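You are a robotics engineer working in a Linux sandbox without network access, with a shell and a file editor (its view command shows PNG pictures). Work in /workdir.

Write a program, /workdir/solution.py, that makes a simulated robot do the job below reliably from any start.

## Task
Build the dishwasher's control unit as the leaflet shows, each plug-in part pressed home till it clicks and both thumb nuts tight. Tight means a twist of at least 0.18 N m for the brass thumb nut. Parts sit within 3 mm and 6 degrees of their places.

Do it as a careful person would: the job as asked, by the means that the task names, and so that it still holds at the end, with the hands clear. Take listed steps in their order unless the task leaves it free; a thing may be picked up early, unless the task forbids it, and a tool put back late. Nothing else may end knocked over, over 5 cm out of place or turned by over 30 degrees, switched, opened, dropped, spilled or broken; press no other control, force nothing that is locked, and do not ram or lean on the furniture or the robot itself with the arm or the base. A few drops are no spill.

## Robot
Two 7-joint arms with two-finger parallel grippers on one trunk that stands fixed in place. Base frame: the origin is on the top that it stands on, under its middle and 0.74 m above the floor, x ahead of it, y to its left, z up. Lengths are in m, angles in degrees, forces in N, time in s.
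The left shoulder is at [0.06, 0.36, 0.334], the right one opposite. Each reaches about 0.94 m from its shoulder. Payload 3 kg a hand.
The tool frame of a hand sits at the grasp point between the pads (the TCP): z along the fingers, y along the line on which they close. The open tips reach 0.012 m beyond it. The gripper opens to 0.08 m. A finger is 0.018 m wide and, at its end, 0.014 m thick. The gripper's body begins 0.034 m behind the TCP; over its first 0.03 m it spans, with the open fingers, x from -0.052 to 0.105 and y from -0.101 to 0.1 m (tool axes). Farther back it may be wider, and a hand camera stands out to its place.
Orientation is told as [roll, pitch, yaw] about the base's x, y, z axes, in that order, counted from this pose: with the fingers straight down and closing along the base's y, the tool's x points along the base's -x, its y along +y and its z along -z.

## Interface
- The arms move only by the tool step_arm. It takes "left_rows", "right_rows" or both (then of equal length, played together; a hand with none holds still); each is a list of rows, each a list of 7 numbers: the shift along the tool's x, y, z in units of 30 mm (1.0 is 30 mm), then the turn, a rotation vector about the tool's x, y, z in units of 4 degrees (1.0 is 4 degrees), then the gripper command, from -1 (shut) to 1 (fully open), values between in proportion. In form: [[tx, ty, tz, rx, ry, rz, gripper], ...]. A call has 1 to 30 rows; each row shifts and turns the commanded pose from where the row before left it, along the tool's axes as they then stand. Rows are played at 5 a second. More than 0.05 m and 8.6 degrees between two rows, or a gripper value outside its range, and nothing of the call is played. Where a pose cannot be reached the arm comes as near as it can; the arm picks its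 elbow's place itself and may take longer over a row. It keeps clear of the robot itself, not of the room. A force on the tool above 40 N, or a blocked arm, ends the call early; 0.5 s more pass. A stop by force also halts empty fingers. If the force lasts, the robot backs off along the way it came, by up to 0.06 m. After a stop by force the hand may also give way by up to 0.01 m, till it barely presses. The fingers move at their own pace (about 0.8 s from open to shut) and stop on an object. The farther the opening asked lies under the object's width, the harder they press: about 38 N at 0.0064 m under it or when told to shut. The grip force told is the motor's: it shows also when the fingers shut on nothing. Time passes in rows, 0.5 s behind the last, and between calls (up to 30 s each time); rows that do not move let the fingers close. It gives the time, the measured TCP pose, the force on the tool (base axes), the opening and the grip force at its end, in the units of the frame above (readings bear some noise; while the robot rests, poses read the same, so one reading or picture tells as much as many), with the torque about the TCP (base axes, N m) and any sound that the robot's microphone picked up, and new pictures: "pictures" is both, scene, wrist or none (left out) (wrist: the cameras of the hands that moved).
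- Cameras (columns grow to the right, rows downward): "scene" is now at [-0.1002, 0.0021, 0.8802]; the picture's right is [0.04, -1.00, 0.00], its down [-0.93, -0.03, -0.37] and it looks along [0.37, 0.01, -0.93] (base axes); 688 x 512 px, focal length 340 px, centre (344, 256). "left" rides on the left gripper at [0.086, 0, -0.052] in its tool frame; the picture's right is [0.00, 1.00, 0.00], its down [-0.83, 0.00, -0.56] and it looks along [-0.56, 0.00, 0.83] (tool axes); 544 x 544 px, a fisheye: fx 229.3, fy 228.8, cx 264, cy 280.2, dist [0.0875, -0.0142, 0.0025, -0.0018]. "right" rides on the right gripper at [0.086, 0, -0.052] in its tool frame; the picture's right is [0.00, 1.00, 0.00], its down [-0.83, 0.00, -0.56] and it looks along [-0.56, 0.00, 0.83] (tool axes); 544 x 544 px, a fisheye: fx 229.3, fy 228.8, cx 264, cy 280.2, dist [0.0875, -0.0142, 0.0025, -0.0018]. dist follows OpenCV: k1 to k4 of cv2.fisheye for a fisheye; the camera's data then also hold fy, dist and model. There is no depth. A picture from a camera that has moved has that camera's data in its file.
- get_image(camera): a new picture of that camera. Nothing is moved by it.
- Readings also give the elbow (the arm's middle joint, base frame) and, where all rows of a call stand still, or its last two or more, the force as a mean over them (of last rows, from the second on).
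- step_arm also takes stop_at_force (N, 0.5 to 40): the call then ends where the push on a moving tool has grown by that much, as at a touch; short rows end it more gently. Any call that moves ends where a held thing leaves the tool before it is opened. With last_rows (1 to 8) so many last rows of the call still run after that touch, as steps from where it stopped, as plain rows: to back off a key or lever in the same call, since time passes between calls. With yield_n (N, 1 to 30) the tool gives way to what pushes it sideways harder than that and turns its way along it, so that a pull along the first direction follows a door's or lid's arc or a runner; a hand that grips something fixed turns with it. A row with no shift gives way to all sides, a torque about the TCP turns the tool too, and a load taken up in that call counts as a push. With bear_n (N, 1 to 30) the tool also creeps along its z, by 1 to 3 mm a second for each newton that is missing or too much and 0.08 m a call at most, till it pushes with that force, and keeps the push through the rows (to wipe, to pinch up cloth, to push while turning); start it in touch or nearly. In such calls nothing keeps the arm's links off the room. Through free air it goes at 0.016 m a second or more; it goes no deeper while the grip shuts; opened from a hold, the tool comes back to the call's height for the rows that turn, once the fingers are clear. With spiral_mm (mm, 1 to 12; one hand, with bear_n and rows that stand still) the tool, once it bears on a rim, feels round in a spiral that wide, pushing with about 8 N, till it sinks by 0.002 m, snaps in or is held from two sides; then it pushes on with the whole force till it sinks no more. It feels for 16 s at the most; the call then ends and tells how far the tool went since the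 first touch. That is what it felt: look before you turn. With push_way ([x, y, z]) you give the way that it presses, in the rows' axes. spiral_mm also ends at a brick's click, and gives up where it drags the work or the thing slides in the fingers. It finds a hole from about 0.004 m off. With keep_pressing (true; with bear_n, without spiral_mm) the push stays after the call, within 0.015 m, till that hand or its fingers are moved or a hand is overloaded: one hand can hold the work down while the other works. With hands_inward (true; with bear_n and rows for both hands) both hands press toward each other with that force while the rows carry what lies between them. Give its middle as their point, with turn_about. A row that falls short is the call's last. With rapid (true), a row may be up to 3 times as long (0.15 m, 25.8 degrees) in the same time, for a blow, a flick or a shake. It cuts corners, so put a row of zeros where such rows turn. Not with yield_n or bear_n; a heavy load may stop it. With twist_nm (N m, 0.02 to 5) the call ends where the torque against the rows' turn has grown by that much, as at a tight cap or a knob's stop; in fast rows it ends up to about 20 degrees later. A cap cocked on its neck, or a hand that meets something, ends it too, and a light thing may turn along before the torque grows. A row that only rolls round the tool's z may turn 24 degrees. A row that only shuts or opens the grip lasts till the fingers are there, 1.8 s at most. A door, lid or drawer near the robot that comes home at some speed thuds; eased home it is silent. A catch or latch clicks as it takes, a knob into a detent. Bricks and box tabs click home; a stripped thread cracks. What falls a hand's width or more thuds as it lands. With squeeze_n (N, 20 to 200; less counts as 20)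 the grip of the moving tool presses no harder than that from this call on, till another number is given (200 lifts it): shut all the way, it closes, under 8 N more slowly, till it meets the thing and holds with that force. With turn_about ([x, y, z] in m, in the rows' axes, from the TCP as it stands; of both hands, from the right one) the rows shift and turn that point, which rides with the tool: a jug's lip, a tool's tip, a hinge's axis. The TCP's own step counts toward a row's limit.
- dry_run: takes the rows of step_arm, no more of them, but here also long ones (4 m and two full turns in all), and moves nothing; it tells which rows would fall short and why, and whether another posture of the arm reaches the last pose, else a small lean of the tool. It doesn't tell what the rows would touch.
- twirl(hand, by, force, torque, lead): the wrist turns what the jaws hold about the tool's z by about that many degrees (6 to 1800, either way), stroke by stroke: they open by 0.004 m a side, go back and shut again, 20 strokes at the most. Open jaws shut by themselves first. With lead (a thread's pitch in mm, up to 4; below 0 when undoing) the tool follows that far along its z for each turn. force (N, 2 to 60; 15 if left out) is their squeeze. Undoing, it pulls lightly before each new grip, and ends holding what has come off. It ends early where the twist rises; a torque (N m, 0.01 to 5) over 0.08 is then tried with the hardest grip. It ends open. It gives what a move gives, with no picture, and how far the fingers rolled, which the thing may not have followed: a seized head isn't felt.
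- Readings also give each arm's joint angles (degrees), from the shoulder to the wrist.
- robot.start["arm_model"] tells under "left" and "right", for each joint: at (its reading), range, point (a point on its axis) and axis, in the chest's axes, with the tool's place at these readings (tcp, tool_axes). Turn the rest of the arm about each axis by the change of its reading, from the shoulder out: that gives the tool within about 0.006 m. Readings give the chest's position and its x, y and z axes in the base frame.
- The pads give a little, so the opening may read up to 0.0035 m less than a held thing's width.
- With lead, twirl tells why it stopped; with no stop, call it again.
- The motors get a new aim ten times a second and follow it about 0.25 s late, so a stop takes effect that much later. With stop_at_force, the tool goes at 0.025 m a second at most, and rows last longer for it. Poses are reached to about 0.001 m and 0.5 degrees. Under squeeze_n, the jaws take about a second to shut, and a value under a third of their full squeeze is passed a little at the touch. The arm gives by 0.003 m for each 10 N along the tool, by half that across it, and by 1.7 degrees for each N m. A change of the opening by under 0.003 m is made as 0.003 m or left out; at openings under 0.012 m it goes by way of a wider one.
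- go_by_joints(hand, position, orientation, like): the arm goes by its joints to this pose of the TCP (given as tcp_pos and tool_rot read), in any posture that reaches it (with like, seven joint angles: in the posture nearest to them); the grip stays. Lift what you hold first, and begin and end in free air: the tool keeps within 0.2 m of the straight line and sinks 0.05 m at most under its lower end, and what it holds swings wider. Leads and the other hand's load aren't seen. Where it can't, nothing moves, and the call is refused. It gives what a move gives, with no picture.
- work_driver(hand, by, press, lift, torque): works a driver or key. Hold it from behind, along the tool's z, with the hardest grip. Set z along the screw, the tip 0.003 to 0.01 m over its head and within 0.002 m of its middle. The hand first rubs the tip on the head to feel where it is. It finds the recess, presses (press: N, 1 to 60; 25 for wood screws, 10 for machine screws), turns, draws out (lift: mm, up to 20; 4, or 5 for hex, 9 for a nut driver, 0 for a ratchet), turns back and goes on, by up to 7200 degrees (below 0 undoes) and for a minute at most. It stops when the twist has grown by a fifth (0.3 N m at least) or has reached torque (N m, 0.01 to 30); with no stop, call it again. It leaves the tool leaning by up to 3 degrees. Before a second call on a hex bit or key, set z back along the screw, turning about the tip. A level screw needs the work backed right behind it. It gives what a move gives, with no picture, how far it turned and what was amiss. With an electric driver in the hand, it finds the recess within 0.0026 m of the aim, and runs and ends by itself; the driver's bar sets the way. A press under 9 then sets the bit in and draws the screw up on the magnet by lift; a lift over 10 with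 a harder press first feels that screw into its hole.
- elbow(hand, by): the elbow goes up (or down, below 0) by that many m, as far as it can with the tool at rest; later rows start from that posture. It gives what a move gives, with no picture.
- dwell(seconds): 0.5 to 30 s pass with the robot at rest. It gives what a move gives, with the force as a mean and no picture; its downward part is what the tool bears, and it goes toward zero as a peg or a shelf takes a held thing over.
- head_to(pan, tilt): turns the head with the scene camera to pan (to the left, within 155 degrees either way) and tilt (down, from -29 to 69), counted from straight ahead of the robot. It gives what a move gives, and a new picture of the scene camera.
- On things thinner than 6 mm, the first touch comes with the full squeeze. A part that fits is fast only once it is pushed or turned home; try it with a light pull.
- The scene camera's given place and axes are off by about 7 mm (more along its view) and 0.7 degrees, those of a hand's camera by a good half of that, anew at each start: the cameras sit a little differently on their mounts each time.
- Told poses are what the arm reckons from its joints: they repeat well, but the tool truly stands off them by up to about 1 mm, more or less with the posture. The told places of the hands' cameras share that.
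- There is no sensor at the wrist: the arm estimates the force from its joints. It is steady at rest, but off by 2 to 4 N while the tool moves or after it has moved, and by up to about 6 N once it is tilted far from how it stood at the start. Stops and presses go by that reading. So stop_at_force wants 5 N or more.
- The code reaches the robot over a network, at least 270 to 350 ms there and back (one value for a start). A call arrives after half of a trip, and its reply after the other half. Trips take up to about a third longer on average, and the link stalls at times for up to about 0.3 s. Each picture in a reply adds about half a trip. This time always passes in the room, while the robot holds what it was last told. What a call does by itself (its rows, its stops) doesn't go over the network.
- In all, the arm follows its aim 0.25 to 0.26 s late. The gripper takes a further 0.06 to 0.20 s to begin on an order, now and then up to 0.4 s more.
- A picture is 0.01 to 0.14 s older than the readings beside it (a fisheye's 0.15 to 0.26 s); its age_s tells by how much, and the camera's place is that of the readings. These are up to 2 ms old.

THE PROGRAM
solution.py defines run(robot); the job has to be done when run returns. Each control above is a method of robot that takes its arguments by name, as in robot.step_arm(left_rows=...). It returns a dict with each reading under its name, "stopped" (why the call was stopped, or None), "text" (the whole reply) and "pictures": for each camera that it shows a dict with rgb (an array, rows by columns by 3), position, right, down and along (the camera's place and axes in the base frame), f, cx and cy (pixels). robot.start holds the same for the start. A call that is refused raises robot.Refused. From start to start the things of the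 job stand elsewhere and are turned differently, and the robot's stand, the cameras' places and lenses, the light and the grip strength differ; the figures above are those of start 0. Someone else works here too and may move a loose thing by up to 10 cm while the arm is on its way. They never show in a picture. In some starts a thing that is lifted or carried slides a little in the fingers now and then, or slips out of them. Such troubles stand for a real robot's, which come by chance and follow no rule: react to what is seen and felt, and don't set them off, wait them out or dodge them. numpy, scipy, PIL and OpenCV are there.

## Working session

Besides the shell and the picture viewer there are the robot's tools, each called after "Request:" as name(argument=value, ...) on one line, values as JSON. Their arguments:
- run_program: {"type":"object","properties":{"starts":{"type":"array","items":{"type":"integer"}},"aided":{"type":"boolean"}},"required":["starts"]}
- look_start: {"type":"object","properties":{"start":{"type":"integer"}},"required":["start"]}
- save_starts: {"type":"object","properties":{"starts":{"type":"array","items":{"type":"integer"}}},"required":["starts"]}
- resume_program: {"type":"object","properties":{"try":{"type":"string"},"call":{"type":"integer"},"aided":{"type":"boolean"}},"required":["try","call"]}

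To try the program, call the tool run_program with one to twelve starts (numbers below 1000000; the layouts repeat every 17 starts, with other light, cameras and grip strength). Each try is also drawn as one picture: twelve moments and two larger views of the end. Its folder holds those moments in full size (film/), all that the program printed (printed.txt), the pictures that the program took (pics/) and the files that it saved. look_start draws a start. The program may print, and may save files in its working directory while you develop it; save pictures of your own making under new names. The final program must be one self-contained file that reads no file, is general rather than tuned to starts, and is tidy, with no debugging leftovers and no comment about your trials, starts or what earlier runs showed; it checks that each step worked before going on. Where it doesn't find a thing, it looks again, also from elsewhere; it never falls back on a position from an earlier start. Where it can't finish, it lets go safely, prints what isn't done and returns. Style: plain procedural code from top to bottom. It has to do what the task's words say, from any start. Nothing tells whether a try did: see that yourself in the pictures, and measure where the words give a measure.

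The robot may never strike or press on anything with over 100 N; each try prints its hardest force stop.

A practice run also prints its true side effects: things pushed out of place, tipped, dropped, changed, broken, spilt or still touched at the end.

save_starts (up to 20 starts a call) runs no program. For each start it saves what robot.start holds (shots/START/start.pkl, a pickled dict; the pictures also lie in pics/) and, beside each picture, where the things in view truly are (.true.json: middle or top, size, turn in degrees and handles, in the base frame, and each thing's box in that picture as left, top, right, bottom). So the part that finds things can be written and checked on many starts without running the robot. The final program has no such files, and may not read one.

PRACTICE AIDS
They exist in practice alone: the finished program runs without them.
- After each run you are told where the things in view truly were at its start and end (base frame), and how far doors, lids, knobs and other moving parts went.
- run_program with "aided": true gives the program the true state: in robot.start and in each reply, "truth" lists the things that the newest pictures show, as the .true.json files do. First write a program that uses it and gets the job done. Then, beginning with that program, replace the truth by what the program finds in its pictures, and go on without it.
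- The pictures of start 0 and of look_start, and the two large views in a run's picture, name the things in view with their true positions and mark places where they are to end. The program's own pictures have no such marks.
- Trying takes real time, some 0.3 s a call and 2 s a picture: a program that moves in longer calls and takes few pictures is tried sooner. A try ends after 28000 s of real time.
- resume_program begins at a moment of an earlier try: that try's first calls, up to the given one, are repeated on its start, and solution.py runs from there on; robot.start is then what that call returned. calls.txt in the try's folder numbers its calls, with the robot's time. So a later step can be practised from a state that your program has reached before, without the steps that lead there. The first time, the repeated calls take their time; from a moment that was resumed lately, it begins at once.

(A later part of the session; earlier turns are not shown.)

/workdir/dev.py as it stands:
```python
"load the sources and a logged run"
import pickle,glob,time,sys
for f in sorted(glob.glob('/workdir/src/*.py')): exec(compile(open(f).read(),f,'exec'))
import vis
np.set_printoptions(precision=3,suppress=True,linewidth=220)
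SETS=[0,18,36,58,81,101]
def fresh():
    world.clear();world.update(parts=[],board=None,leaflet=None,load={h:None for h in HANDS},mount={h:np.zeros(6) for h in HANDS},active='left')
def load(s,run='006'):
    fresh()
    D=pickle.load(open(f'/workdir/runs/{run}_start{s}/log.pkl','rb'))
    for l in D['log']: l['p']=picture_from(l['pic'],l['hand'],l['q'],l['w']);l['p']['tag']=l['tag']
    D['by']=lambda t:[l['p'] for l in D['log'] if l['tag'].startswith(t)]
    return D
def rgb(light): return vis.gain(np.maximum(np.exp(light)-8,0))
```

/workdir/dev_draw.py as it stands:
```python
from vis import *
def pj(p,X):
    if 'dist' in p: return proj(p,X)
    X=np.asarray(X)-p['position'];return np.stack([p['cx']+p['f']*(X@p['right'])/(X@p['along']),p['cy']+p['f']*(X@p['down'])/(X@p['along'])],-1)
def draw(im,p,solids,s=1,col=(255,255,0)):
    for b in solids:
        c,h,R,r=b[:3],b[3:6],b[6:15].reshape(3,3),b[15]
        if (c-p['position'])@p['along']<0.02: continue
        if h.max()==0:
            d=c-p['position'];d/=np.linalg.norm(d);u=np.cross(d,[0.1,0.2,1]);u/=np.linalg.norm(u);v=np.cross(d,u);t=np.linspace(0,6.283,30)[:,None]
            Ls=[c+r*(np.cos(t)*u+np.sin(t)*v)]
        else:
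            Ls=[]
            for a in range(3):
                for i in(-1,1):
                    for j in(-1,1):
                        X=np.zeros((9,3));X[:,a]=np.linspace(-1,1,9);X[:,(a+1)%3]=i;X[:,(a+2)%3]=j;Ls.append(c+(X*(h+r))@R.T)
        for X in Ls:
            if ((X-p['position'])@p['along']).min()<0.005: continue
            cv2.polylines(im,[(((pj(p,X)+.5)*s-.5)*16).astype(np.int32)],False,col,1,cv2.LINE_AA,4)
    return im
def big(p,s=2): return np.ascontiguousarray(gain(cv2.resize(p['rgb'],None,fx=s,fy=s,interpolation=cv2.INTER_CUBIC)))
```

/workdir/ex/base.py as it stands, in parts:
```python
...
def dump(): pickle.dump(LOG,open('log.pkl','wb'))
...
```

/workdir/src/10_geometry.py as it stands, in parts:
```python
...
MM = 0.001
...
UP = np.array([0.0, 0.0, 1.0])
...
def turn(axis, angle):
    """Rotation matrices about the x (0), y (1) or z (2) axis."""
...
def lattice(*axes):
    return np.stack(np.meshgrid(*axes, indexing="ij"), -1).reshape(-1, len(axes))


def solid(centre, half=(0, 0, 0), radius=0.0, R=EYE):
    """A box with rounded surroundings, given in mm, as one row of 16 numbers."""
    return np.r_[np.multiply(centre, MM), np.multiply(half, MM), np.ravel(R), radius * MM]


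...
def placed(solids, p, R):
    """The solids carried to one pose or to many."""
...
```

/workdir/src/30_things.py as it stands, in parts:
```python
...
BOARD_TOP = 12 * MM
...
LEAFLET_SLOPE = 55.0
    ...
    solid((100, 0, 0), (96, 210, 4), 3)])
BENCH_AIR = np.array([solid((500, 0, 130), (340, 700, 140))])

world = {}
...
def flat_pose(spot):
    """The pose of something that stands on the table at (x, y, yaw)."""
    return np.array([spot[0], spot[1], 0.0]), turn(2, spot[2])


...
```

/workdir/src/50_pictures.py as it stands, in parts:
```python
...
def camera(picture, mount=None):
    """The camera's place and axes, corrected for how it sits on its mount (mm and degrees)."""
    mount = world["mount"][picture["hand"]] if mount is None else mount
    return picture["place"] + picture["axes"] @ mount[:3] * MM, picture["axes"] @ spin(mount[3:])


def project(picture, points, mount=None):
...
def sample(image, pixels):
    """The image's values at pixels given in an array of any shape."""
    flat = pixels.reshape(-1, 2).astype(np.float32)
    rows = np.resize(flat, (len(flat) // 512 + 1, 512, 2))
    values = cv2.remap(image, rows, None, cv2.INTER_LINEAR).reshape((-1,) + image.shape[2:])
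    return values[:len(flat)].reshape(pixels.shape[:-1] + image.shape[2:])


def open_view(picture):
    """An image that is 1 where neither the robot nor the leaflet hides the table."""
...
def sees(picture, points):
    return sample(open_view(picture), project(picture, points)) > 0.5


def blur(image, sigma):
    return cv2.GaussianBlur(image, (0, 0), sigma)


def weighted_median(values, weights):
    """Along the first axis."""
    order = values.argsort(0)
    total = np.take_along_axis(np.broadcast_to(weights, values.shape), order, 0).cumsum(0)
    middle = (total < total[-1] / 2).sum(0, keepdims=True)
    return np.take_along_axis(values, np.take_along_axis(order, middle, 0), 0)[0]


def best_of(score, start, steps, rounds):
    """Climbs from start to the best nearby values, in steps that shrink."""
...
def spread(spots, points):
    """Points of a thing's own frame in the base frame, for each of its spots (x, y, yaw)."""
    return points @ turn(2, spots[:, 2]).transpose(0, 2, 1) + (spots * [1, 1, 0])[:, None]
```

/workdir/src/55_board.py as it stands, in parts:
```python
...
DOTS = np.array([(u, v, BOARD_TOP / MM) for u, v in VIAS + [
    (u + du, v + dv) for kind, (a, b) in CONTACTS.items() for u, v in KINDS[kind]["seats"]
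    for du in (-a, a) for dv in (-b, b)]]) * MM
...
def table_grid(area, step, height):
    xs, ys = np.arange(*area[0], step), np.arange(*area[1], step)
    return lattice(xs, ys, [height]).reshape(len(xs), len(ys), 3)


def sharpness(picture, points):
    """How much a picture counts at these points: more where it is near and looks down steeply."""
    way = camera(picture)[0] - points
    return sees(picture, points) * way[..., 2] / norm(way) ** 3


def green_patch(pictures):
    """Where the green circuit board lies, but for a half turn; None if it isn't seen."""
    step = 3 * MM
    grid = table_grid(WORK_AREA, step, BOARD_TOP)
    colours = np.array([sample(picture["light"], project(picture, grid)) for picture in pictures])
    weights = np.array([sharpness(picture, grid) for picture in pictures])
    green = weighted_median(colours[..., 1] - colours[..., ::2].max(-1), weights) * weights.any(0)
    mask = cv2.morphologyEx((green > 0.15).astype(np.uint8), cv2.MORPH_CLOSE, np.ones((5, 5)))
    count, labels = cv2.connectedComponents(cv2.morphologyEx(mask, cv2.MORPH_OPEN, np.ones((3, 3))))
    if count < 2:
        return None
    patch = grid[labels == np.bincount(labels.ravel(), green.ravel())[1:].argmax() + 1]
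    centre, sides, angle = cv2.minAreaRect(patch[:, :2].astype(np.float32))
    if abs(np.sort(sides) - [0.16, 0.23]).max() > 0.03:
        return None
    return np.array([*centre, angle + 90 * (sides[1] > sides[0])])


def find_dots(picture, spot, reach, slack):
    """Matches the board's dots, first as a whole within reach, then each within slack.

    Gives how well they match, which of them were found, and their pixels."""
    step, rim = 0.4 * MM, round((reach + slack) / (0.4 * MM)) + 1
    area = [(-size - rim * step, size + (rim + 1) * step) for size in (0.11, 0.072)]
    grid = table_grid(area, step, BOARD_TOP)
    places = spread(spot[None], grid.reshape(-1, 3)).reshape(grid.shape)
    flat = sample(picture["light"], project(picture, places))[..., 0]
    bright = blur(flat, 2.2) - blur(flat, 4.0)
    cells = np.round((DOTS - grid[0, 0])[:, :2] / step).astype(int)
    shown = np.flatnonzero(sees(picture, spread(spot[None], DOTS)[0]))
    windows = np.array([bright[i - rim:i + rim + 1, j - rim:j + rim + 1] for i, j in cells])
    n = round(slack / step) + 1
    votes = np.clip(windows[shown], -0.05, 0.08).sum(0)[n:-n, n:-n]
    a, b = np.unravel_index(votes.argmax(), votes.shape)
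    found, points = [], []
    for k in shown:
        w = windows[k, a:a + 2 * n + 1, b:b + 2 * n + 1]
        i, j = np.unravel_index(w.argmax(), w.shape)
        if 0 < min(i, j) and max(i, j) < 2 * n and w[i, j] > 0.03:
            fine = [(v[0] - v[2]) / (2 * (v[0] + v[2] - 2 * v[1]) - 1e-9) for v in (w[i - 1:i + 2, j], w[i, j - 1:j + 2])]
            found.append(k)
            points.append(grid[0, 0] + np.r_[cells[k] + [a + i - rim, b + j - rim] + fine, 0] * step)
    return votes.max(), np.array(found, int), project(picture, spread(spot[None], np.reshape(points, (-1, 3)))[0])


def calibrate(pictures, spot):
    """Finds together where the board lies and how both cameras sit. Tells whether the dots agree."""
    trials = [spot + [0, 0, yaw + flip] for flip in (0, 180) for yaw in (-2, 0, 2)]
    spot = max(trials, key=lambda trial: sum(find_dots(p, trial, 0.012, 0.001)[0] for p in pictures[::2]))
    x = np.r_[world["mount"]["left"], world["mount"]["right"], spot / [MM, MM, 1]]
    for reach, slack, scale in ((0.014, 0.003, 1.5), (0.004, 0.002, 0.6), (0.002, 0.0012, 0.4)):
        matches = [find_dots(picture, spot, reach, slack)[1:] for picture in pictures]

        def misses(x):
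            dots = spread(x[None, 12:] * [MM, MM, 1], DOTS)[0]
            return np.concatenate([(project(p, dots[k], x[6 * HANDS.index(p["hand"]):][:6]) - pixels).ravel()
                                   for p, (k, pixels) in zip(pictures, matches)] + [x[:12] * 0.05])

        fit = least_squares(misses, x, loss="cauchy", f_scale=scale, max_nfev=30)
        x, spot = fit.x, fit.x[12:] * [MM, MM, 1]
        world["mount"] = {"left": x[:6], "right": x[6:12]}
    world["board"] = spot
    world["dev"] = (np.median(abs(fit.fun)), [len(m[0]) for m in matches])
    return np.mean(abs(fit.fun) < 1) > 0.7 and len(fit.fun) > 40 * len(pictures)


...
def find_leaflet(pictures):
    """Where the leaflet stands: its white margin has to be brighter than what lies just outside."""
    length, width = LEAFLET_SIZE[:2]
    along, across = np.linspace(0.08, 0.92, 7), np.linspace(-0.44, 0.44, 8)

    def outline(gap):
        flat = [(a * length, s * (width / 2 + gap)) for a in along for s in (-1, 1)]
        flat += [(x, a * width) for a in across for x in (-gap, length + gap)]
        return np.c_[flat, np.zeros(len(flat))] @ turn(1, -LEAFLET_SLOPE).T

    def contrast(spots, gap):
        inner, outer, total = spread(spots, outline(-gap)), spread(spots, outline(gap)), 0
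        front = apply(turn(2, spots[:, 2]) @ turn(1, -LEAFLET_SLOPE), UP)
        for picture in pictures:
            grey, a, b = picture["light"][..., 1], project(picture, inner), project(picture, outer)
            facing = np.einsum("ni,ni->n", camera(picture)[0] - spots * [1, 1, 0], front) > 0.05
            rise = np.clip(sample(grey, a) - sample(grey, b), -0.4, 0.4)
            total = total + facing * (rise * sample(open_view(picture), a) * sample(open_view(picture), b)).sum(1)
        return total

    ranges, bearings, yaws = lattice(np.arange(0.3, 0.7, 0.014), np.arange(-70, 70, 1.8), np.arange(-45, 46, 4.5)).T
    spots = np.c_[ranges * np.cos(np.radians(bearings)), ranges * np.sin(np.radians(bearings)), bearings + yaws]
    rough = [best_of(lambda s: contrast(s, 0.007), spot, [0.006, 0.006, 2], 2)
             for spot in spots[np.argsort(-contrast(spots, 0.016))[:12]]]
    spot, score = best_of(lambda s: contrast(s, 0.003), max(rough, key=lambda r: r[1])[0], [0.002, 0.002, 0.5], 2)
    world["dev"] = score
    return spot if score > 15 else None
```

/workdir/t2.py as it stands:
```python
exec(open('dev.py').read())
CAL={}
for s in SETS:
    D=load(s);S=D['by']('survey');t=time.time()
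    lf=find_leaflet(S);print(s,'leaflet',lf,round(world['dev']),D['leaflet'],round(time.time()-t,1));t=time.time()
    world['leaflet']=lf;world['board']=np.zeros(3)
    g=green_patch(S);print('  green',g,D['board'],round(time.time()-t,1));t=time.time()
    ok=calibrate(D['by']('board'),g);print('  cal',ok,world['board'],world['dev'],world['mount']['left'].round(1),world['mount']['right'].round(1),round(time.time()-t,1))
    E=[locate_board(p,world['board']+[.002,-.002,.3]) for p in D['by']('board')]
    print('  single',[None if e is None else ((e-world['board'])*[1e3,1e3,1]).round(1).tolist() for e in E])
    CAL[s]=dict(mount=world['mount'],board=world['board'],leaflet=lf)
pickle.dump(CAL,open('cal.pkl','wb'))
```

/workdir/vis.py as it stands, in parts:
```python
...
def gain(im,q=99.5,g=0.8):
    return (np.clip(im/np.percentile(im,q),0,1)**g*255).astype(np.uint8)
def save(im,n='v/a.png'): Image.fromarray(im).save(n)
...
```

```bash
cd /workdir && cat > t3.py <<'E'
exec(open('dev.py').read())
ims=[]
for s in SETS:
    D=load(s);S=D['by']('survey');world['leaflet']=find_leaflet(S);world['board']=np.zeros(3);print(world['leaflet'],world['dev'])
    grid=table_grid(WORK_AREA,.003,BOARD_TOP)
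    colours = np.array([sample(p["light"], project(p, grid)) for p in S])
    weights = np.array([sharpness(p, grid) for p in S])
    g=weighted_median(colours[...,1]-colours[...,::2].max(-1),weights)*weights.any(0)
    c=weighted_median(colours,weights[...,None])*weights.any(0)[...,None]
    ims.append(np.vstack([rgb(c)[::-1,::-1],np.dstack([np.clip(128+g*300,0,255).astype(np.uint8)[::-1,::-1]]*3)]))
vis.save(vis.grid(ims,3))
E
python3 t3.py
```

```text
[0.517 0.081 0.2  ] 37.133583
[ 0.517 -0.029 -1.15 ] 30.742422
[ 0.512  0.029 -0.7  ] 26.166187
[ 0.523 -0.022  0.4  ] 38.674824
[ 0.518 -0.007 -0.35 ] 38.013783
[ 0.378  0.062 45.5  ] 33.373215
```

View /workdir/v/a.png

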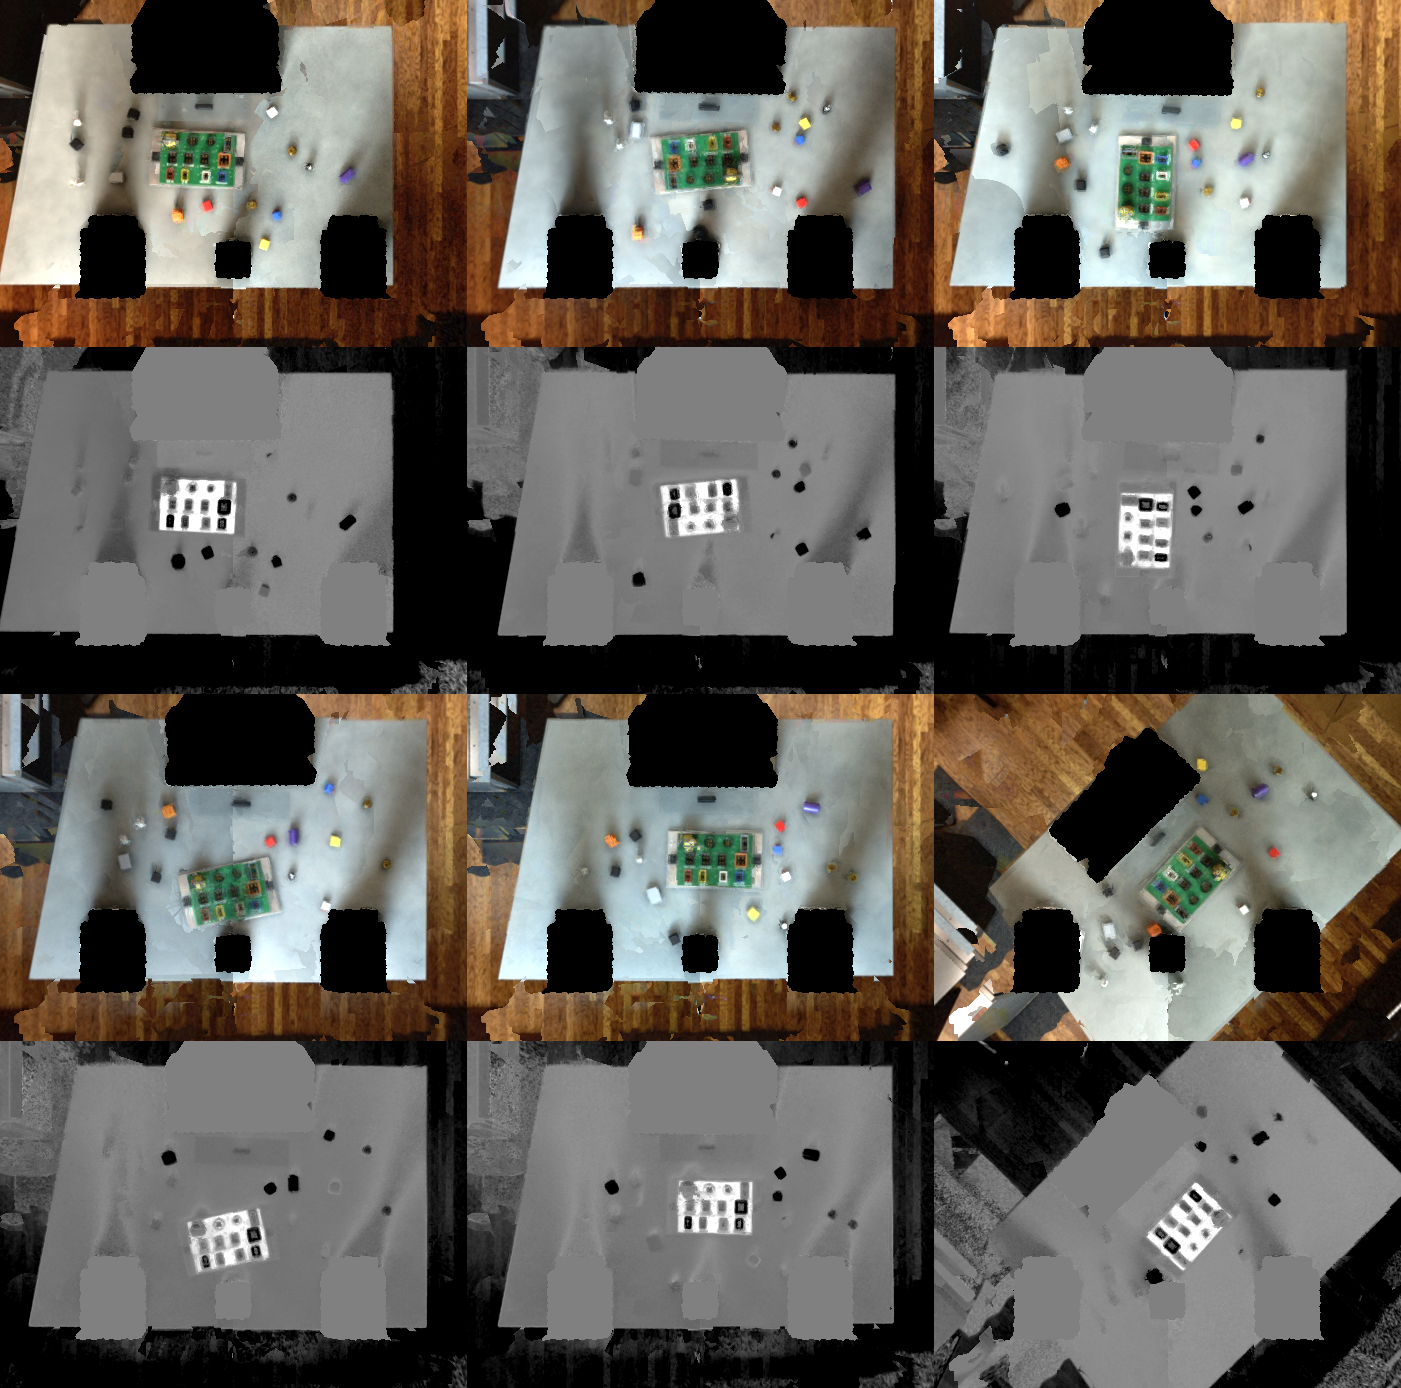

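```bash
cd /workdir && python3 - <<'E'
s=open('src/55_board.py').read()
a=s.index("    mask = cv2.morphologyEx((green");b=s.index("def find_dots")
s=s[:a]+'''    green = np.clip(green - np.median(green[green > -0.1]), 0, 0.3).astype(np.float32)
    middle = grid.reshape(-1, 3)[blur(green, 0.06 / step).argmax()] * [1, 1, 0]
    inside = lattice(np.linspace(-0.111, 0.111, 24), np.linspace(-0.076, 0.076, 18), [0])
    border = inside[(abs(inside[:, :2]) > [0.11, 0.075]).any(1)]

    def contrast(spots):
        inner, outer = (sample(green, (spread(spots, border * scale) - grid[0, 0])[..., 1::-1] / step)
                        for scale in ([1, 1, 1], [1.07, 1.11, 1]))
        return (inner - outer).mean(1)

    spots = middle + lattice(np.arange(-0.04, 0.041, 0.005), np.arange(-0.04, 0.041, 0.005), np.arange(0, 180, 3.0))
    spot, score = best_of(contrast, spots[contrast(spots).argmax()], [0.003, 0.003, 1.5], 2)
    return spot if score > 0.07 else None


'''+s[b:]
open('src/55_board.py','w').write(s)
E
python3 t2.py
```

```text
0 leaflet [0.517 0.081 0.2  ] 37 [0.514 0.089 0.   ] 5.4
  green [ 0.303  0.106 87.   ] [  0.304   0.108 -93.   ] 2.5
  cal True [  0.304   0.107 267.387] (np.float64(0.18933984641640222), [68, 61, 64, 68, 70, 74, 55, 67, 69, 70]) [-1.5 -1.   2.2  0.1  0.3 -0. ] [-2.4 -1.7  1.3 -0.5 -0.3 -0.1] 3.0
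  single [[0.0, -0.1, -0.0], [0.3, 0.1, -0.1], [0.1, -0.1, 0.0], [0.1, 0.2, 0.0], [-0.1, 0.1, -0.0], [-0.0, -0.1, 0.0], [-0.1, -0.5, -0.0], [-0.0, -0.1, -0.1], [-0.2, -0.1, 0.0], [-0.2, 0.2, 0.1]]
18 leaflet [ 0.517 -0.029 -1.15 ] 31 [ 0.519 -0.02  -0.   ] 5.2
  green [ 0.296 -0.002 95.25 ] [ 0.298 -0.002 96.   ] 2.5
  cal True [ 0.296 -0.003 95.424] (np.float64(0.19168268079377526), [64, 65, 57, 73, 66, 70, 67, 69, 67, 64]) [-1.3  3.5  3.3 -0.1 -0.   0.6] [ 0.8  1.   3.4 -0.8 -0.1 -0.1] 3.1
  single [[0.0, -0.0, -0.0], [0.0, -0.1, -0.1], [0.2, -0.0, 0.0], [0.4, 0.0, -0.0], [-0.1, 0.0, -0.0], [-0.1, -0.0, -0.0], [-0.3, -0.1, 0.1], [0.1, 0.0, -0.0], [0.2, 0.1, -0.0], [-0.4, 0.0, -0.0]]
36 leaflet [ 0.512  0.029 -0.7  ] 26 [ 0.504 -0.019 -6.   ] 5.4
  green [  0.228   0.067 177.75 ] [ 0.233  0.064 -2.   ] 2.5
  cal True [  0.233   0.063 357.958] (np.float64(0.2327051385452421), [69, 67, 68, 66, 65, 71, 69, 62, 66, 69]) [ 3.   1.5 -1.5 -0.6  0.   0.1] [ 2.1 -1.8  8.1 -0.4  0.1  0.3] 3.0
  single [[0.0, 0.1, -0.1], [0.2, 0.2, -0.1], [0.1, 0.2, 0.0], [-0.0, 0.2, -0.0], [-0.3, 0.1, 0.0], [-0.1, -0.0, -0.0], [0.4, -0.5, 0.0], [-0.1, -0.1, -0.1], [-0.2, -0.2, 0.0], [-0.0, -0.1, 0.0]]
58 leaflet [ 0.523 -0.022  0.4  ] 39 [ 0.503 -0.029 -2.   ] 5.6
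  green [  0.182   0.017 102.   ] [  0.18    0.012 -78.   ] 2.3
  cal True [  0.18    0.013 282.583] (np.float64(0.20180888556915022), [68, 61, 69, 66, 62, 73, 66, 60, 69, 67]) [-2.7 -3.7 -3.7 -0.7  0.  -0.6] [ 0.3 -1.   6.9 -0.2 -0.2 -0.9] 2.9
  single [[-0.0, -0.1, -0.1], [-0.1, -0.1, -0.0], [-0.1, 0.1, 0.0], [0.0, -0.2, 0.0], [-0.1, -0.0, 0.0], [-0.1, 0.0, -0.0], [-0.0, 0.2, 0.1], [-0.1, 0.1, -0.1], [0.1, 0.1, -0.0], [0.2, 0.0, 0.0]]
81 leaflet [ 0.518 -0.007 -0.35 ] 38 [ 0.52  -0.019  1.   ] 5.0
  green [ 0.28  -0.044 88.5  ] [  0.283  -0.045 -91.   ] 2.3
  cal True [  0.284  -0.046 268.66 ] (np.float64(0.20297810941599437), [68, 61, 66, 66, 67, 67, 65, 67, 74, 69]) [ 1.5  3.7  3.2 -0.   0.3 -0.3] [-1.7  0.  -6.4 -0.   0.   0.1] 2.7
  single [[-0.0, -0.0, -0.0], [0.2, 0.3, -0.1], [0.0, 0.3, 0.0], [-0.2, -0.0, 0.0], [-0.4, 0.1, 0.0], [0.0, -0.1, -0.1], [0.7, -0.1, 0.1], [0.3, -0.1, -0.1], [-0.1, -0.2, 0.0], [-0.1, -0.0, 0.0]]
101 leaflet [ 0.378  0.062 45.5  ] 33 [ 0.381  0.07  45.   ] 4.6
  green [  0.225  -0.068 137.25 ] [  0.223  -0.063 137.   ] 2.2
  cal False [  0.228  -0.073 123.093] (np.float64(0.502446980953323), [36, 18, 7, 19, 11, 41, 14, 9, 17, 8]) [ 21.6 -15.2  -6.1  -4.5  -4.9  14.5] [ 19.7 -28.6  -0.1  -6.8  -6.   13.6] 2.9
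  single [[0.2, 0.2, -0.1], [0.5, 0.0, 0.3], [-3.2, -0.7, 1.2], [1.6, 0.7, 0.6], [1.8, -1.4, 0.6], [0.1, 0.1, -0.2], None, None, [0.3, 0.1, 0.1], None]
```

```bash
cd /workdir && cat > t3.py <<'E'
exec(open('dev.py').read())
D=load(101);world['leaflet']=np.array([ 0.378,0.062,45.5 ]);world['board']=np.zeros(3);spot=np.array([0.225,-0.068,137.25])
P=D['by']('board')
for flip in (0,180):
  for yaw in (-2,0,2): print(flip,yaw,np.array([find_dots(p,spot+[0,0,yaw+flip],.012,.001)[0] for p in P]).round(1))
ims=[]
for p in P:
    g=table_grid(((-.13,.13),(-.1,.1)),.0007,BOARD_TOP);pl=spread(spot[None],g.reshape(-1,3)).reshape(g.shape)
    im=rgb(sample(p['light'],project(p,pl))).copy()
    for d in DOTS: cv2.circle(im,tuple(((d-g[0,0])[1::-1]/.0007).round().astype(int).tolist()),1,(255,0,255),-1)
    ims.append(im)
vis.save(vis.grid(ims,5))
E
python3 t3.py
```

```text
0 -2 [1.8 1.9 1.6 1.7 1.7 1.7 2.3 2.  1.9 2. ]
0 0 [3.2 2.4 2.4 2.1 2.  2.1 2.6 2.1 2.  1.9]
0 2 [2.1 2.  2.3 2.  2.2 2.3 2.7 2.6 2.1 1.8]
180 -2 [1.2 1.6 1.6 1.6 1.6 1.4 1.5 1.7 1.6 1.6]
180 0 [1.7 1.6 1.7 1.6 1.8 1.8 1.7 1.6 1.4 1.7]
180 2 [1.5 1.7 1.6 1.5 1.6 1.5 1.6 1.6 1.5 2.1]
```

View /workdir/v/a.png

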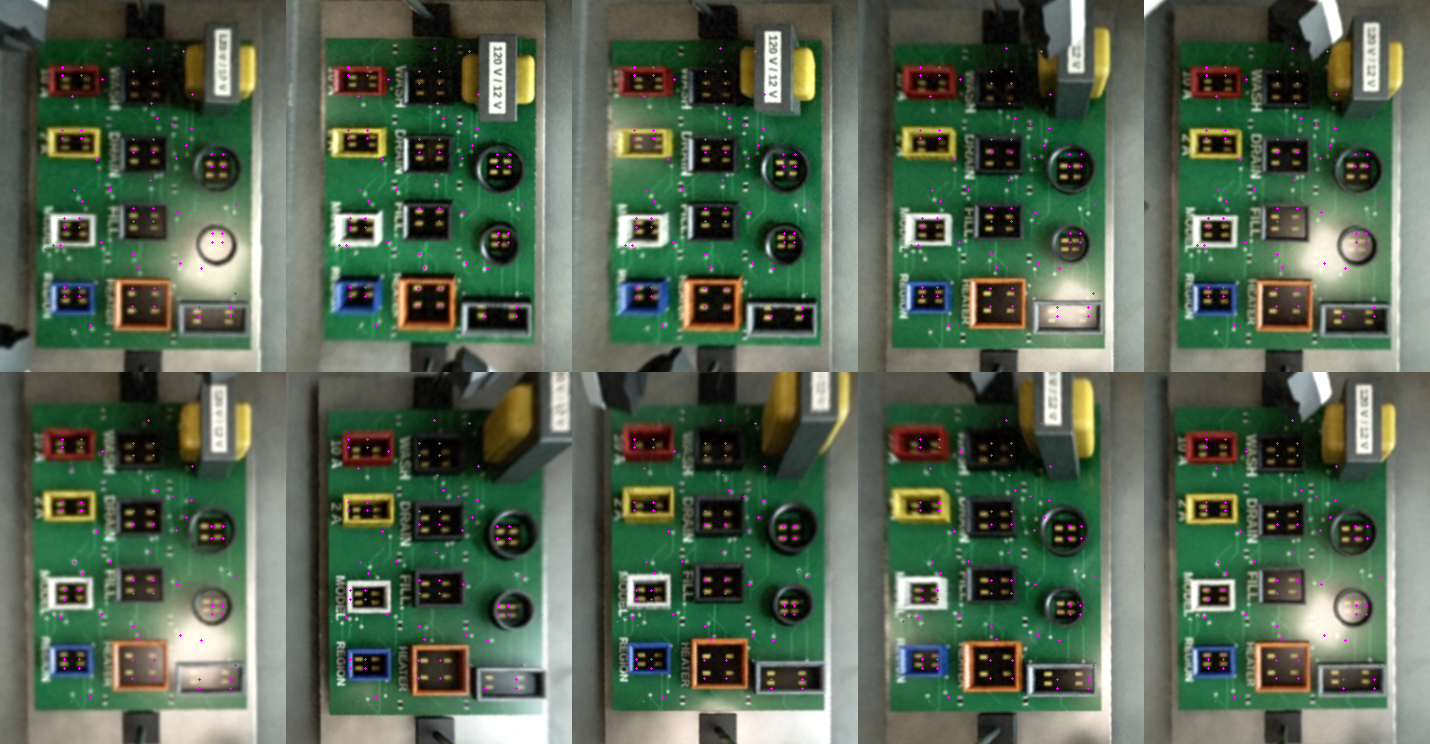

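```bash
cd /workdir && python3 - <<'E'
s=open('src/55_board.py').read()
a=s.index("def find_dots");b=s.index("def calibrate")
s=s[:a]+'''def find_dots(picture, spot, reach, slack):
    """Matches the board's dots, first as a whole within reach, then each within slack.

    Gives how well they match, which of them were found, and their pixels."""
    step = 0.4 * MM
    grid = table_grid([(-size - 2 * reach - slack, size + 2 * reach + slack) for size in (0.105, 0.075)], step, BOARD_TOP)
    places = spread(spot[None], grid.reshape(-1, 3)).reshape(grid.shape)
    flat = sample(picture["light"], project(picture, places))[..., 0]
    bright = blur(flat, 2.2) - blur(flat, 4.0)
    capped = np.clip(bright, -0.05, 0.08)
    shown = np.flatnonzero(sees(picture, spread(spot[None], DOTS)[0]))
    far, near, warps = round(reach / step), round(slack / step) + 1, int(reach / 0.003)
    best, cells = -np.inf, None
    for stretch, twist in 0.012 * lattice(*[np.arange(-warps, warps + 1)] * 2):
        warped = DOTS[shown, :2] @ [[1 + stretch, twist], [-twist, 1 + stretch]]
        centres = np.round((warped - grid[0, 0, :2]) / step).astype(int)
        votes = sum((capped[i - far:i + far + 1, j - far:j + far + 1] for i, j in centres), np.zeros((1, 1)))
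        if votes.max() > best:
            best, cells = votes.max(), centres + np.unravel_index(votes.argmax(), votes.shape) - far
    found, points = [], []
    for k, (a, b) in zip(shown, cells):
        w = bright[a - near:a + near + 1, b - near:b + near + 1]
        i, j = np.unravel_index(w.argmax(), w.shape)
        if 0 < min(i, j) and max(i, j) < 2 * near and w[i, j] > 0.03:
            fine = [(v[0] - v[2]) / (2 * (v[0] + v[2] - 2 * v[1]) - 1e-9)
                    for v in (w[i - 1:i + 2, j], w[i, j - 1:j + 2])]
            found.append(k)
            points.append(grid[a + i - near, b + j - near] + np.r_[fine, 0] * step)
    return best, np.array(found, int), project(picture, spread(spot[None], np.reshape(points, (-1, 3)))[0])


def right_way_round(pictures, spot):
    return max((spot, spot + [0, 0, 180]), key=lambda s: sum(find_dots(p, s, 0.016, 0.001)[0] for p in pictures))


'''+s[b:]
s=s.replace('''    trials = [spot + [0, 0, yaw + flip] for flip in (0, 180) for yaw in (-2, 0, 2)]
    spot = max(trials, key=lambda trial: sum(find_dots(p, trial, 0.012, 0.001)[0] for p in pictures[::2]))
''','''    spot = right_way_round(pictures[::2], spot)
''').replace("((0.014, 0.003, 1.5), (0.004, 0.002, 0.6), (0.002, 0.0012, 0.4))","((0.018, 0.002, 1.0), (0.006, 0.002, 0.6), (0.002, 0.0012, 0.4))")
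open('src/55_board.py','w').write(s)
E
python3 t2.py | grep -v single; cat > t3.py <<'E'
exec(open('dev.py').read())
CAL=pickle.load(open('cal.pkl','rb'))
for s in SETS:
    D=load(s);world.update(CAL[s]);lf=world['leaflet'];world['leaflet']=None
    P=D['by']('survey')+D['by']('board')
    along, across = np.linspace(0.08, 0.92, 14), np.linspace(-0.44, 0.44, 14)
    def sc(X):
        out=[]
        for x in X:
            L,W,sl,z0=x[3:]
            def ol(gap):
                flat = [(a * L, s * (W / 2 + gap)) for a in along for s in (-1, 1)]+[(x, a * W) for a in across for x in (-gap, L + gap)]
                return spread(x[None,:3],np.c_[flat, np.zeros(len(flat))] @ turn(1, -sl).T+[0,0,z0])[0]
            i,o=ol(-.002),ol(.002);t=0
            for p in P:
                a,b=project(p,i),project(p,o)
                if (camera(p)[0]-[x[0],x[1],0])@(turn(2,x[2])@turn(1,-sl)@UP)>.05: t+=(np.clip(sample(p['light'],a)[:,1]-sample(p['light'],b)[:,1],-.4,.4)*sample(open_view(p),a)*sample(open_view(p),b)).sum()
            out.append(t)
        return np.array(out)
    from scipy.optimize import minimize
    u=np.array([.003,.003,.5,.004,.004,.5,.002]);x0=np.r_[lf,.322,.42,55,0.002]
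    r=minimize(lambda d:-sc([x0+d*u])[0],np.zeros(7),method='Nelder-Mead',options=dict(initial_simplex=np.r_[np.zeros((1,7)),np.eye(7)*2],maxfev=500))
    print(s,x0+r.x*u,-r.fun,sc([x0]))
E
python3 t3.py
```

```text
0 leaflet [0.517 0.081 0.2  ] 37 [0.514 0.089 0.   ] 4.9
  green [ 0.303  0.106 87.   ] [  0.304   0.108 -93.   ] 2.3
  cal True [  0.304   0.107 267.378] (np.float64(0.18690547955070258), [68, 68, 66, 65, 72, 74, 59, 67, 68, 68]) [-1.7 -0.9  2.2  0.1  0.4  0. ] [-2.4 -1.6  1.3 -0.5 -0.3 -0.1] 3.7
18 leaflet [ 0.517 -0.029 -1.15 ] 31 [ 0.519 -0.02  -0.   ] 4.9
  green [ 0.296 -0.002 95.25 ] [ 0.298 -0.002 96.   ] 2.3
  cal True [ 0.296 -0.003 95.489] (np.float64(0.1817235407350779), [69, 68, 69, 69, 61, 73, 64, 69, 67, 65]) [-1.3  3.5  3.3 -0.1 -0.   0.6] [ 0.7  1.1  3.4 -0.8 -0.1 -0.2] 3.7
36 leaflet [ 0.512  0.029 -0.7  ] 26 [ 0.504 -0.019 -6.   ] 5.5
  green [  0.228   0.067 177.75 ] [ 0.233  0.064 -2.   ] 2.3
  cal True [  0.233   0.063 357.938] (np.float64(0.2357972491278133), [69, 63, 68, 68, 65, 71, 68, 65, 63, 72]) [ 3.   1.5 -1.5 -0.6  0.   0.1] [ 2.1 -1.7  8.1 -0.4  0.1  0.3] 3.6
58 leaflet [ 0.523 -0.022  0.4  ] 39 [ 0.503 -0.029 -2.   ] 5.0
  green [  0.182   0.017 102.   ] [  0.18    0.012 -78.   ] 2.3
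  cal True [  0.18    0.013 282.559] (np.float64(0.207873364043337), [70, 65, 66, 67, 67, 73, 62, 62, 71, 69]) [-2.7 -3.8 -3.7 -0.7  0.  -0.6] [ 0.3 -1.   6.8 -0.2 -0.2 -0.9] 3.6
81 leaflet [ 0.518 -0.007 -0.35 ] 38 [ 0.52  -0.019  1.   ] 4.7
  green [ 0.28  -0.044 88.5  ] [  0.283  -0.045 -91.   ] 2.2
  cal True [  0.284  -0.046 268.644] (np.float64(0.20529257710887805), [68, 62, 64, 65, 68, 68, 63, 66, 74, 67]) [ 1.5  3.7  3.2 -0.   0.3 -0.3] [-1.7 -0.  -6.4 -0.   0.   0.1] 3.5
101 leaflet [ 0.378  0.062 45.5  ] 33 [ 0.381  0.07  45.   ] 4.8
  green [  0.225  -0.068 137.25 ] [  0.223  -0.063 137.   ] 2.4
  cal True [  0.223  -0.064 136.923] (np.float64(0.25945445536829936), [66, 68, 63, 68, 68, 73, 70, 66, 68, 64]) [  0.7  -4.3 -10.8   0.2   0.3   0.7] [-0.3  0.2 -8.1 -0.4 -0.1 -0.1] 3.7
0 [ 0.517  0.079  0.156  0.276  0.423 59.94   0.002] 157.25584411621094 [111.13]
18 [ 0.514 -0.019 -0.564  0.297  0.421 57.612  0.004] 124.71754455566406 [78.817]
36 [ 0.518  0.028 -0.272  0.29   0.422 59.667  0.006] 119.3568344116211 [31.133]
58 [ 0.52  -0.022  0.582  0.29   0.422 58.619  0.008] 95.19854736328125 [71.836]
81 [ 0.52  -0.008 -0.268  0.295  0.42  60.52   0.005] 127.34944915771484 [63.874]
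101 [ 0.378  0.066 44.531  0.312  0.422 56.852  0.008] 116.21098327636719 [38.168]
```

```bash
cd /workdir && python3 - <<'E'
s=open('src/30_things.py').read()
a=s.index("LEAFLET_SLOPE");b=s.index("BENCH_AIR =")
s=s[:a]+'''LEAFLET_SLOPE = 60.0
LEAFLET_SIZE = np.array([303, 422]) * MM
LEAFLET = np.array([
    solid((78, 0, 132), (152, 211, 3), 6, turn(1, -LEAFLET_SLOPE)), solid((135, 0, 55), (55, 200, 55), 6),
    solid((100, 0, 0), (98, 210, 4), 3)])
'''+s[b:]
open('src/30_things.py','w').write(s)
s=open('src/55_board.py').read()
s=s.replace("LEAFLET_SIZE[:2]","LEAFLET_SIZE")
open('src/55_board.py','w').write(s)
E
cat > t3.py <<'E'
exec(open('dev.py').read())
from dev_draw import draw
CAL=pickle.load(open('cal.pkl','rb'));ims=[]
for s in SETS:
    D=load(s);a=find_leaflet(D['by']('survey'));sa=world['dev'];world['mount']=CAL[s]['mount']
    lf=find_leaflet(D['by']('survey'));print(s,a,round(sa),lf,round(world['dev']));CAL[s]['leaflet']=lf
    if s in(36,101):
      for k in (0,2,7):
        l=D['log'][k];e,A=camera(l['p']);q=dict(l['pic'],position=e,right=A[:,0],down=A[:,1],along=A[:,2])
        L=placed(LEAFLET,*flat_pose(lf));L[:,15]=0
        ims.append(draw(vis.gain(l['pic']['rgb']).copy(),q,L))
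pickle.dump(CAL,open('cal.pkl','wb'))
vis.save(vis.grid(ims,3))
E
python3 t3.py
```

```text
0 [ 0.517  0.081 -0.35 ] 49 [0.517 0.081 0.15 ] 58
18 [ 0.517 -0.015  0.4  ] 38 [ 0.516 -0.021  0.1  ] 59
36 [ 0.512  0.03  -0.25 ] 36 [ 0.519  0.028 -0.5  ] 48
58 [ 0.524 -0.023  0.15 ] 46 [ 0.523 -0.022  0.9  ] 49
81 [ 0.517 -0.008 -0.85 ] 47 [ 0.521 -0.008 -0.55 ] 53
101 [ 0.38   0.065 44.65 ] 38 [ 0.381  0.066 45.   ] 53
```

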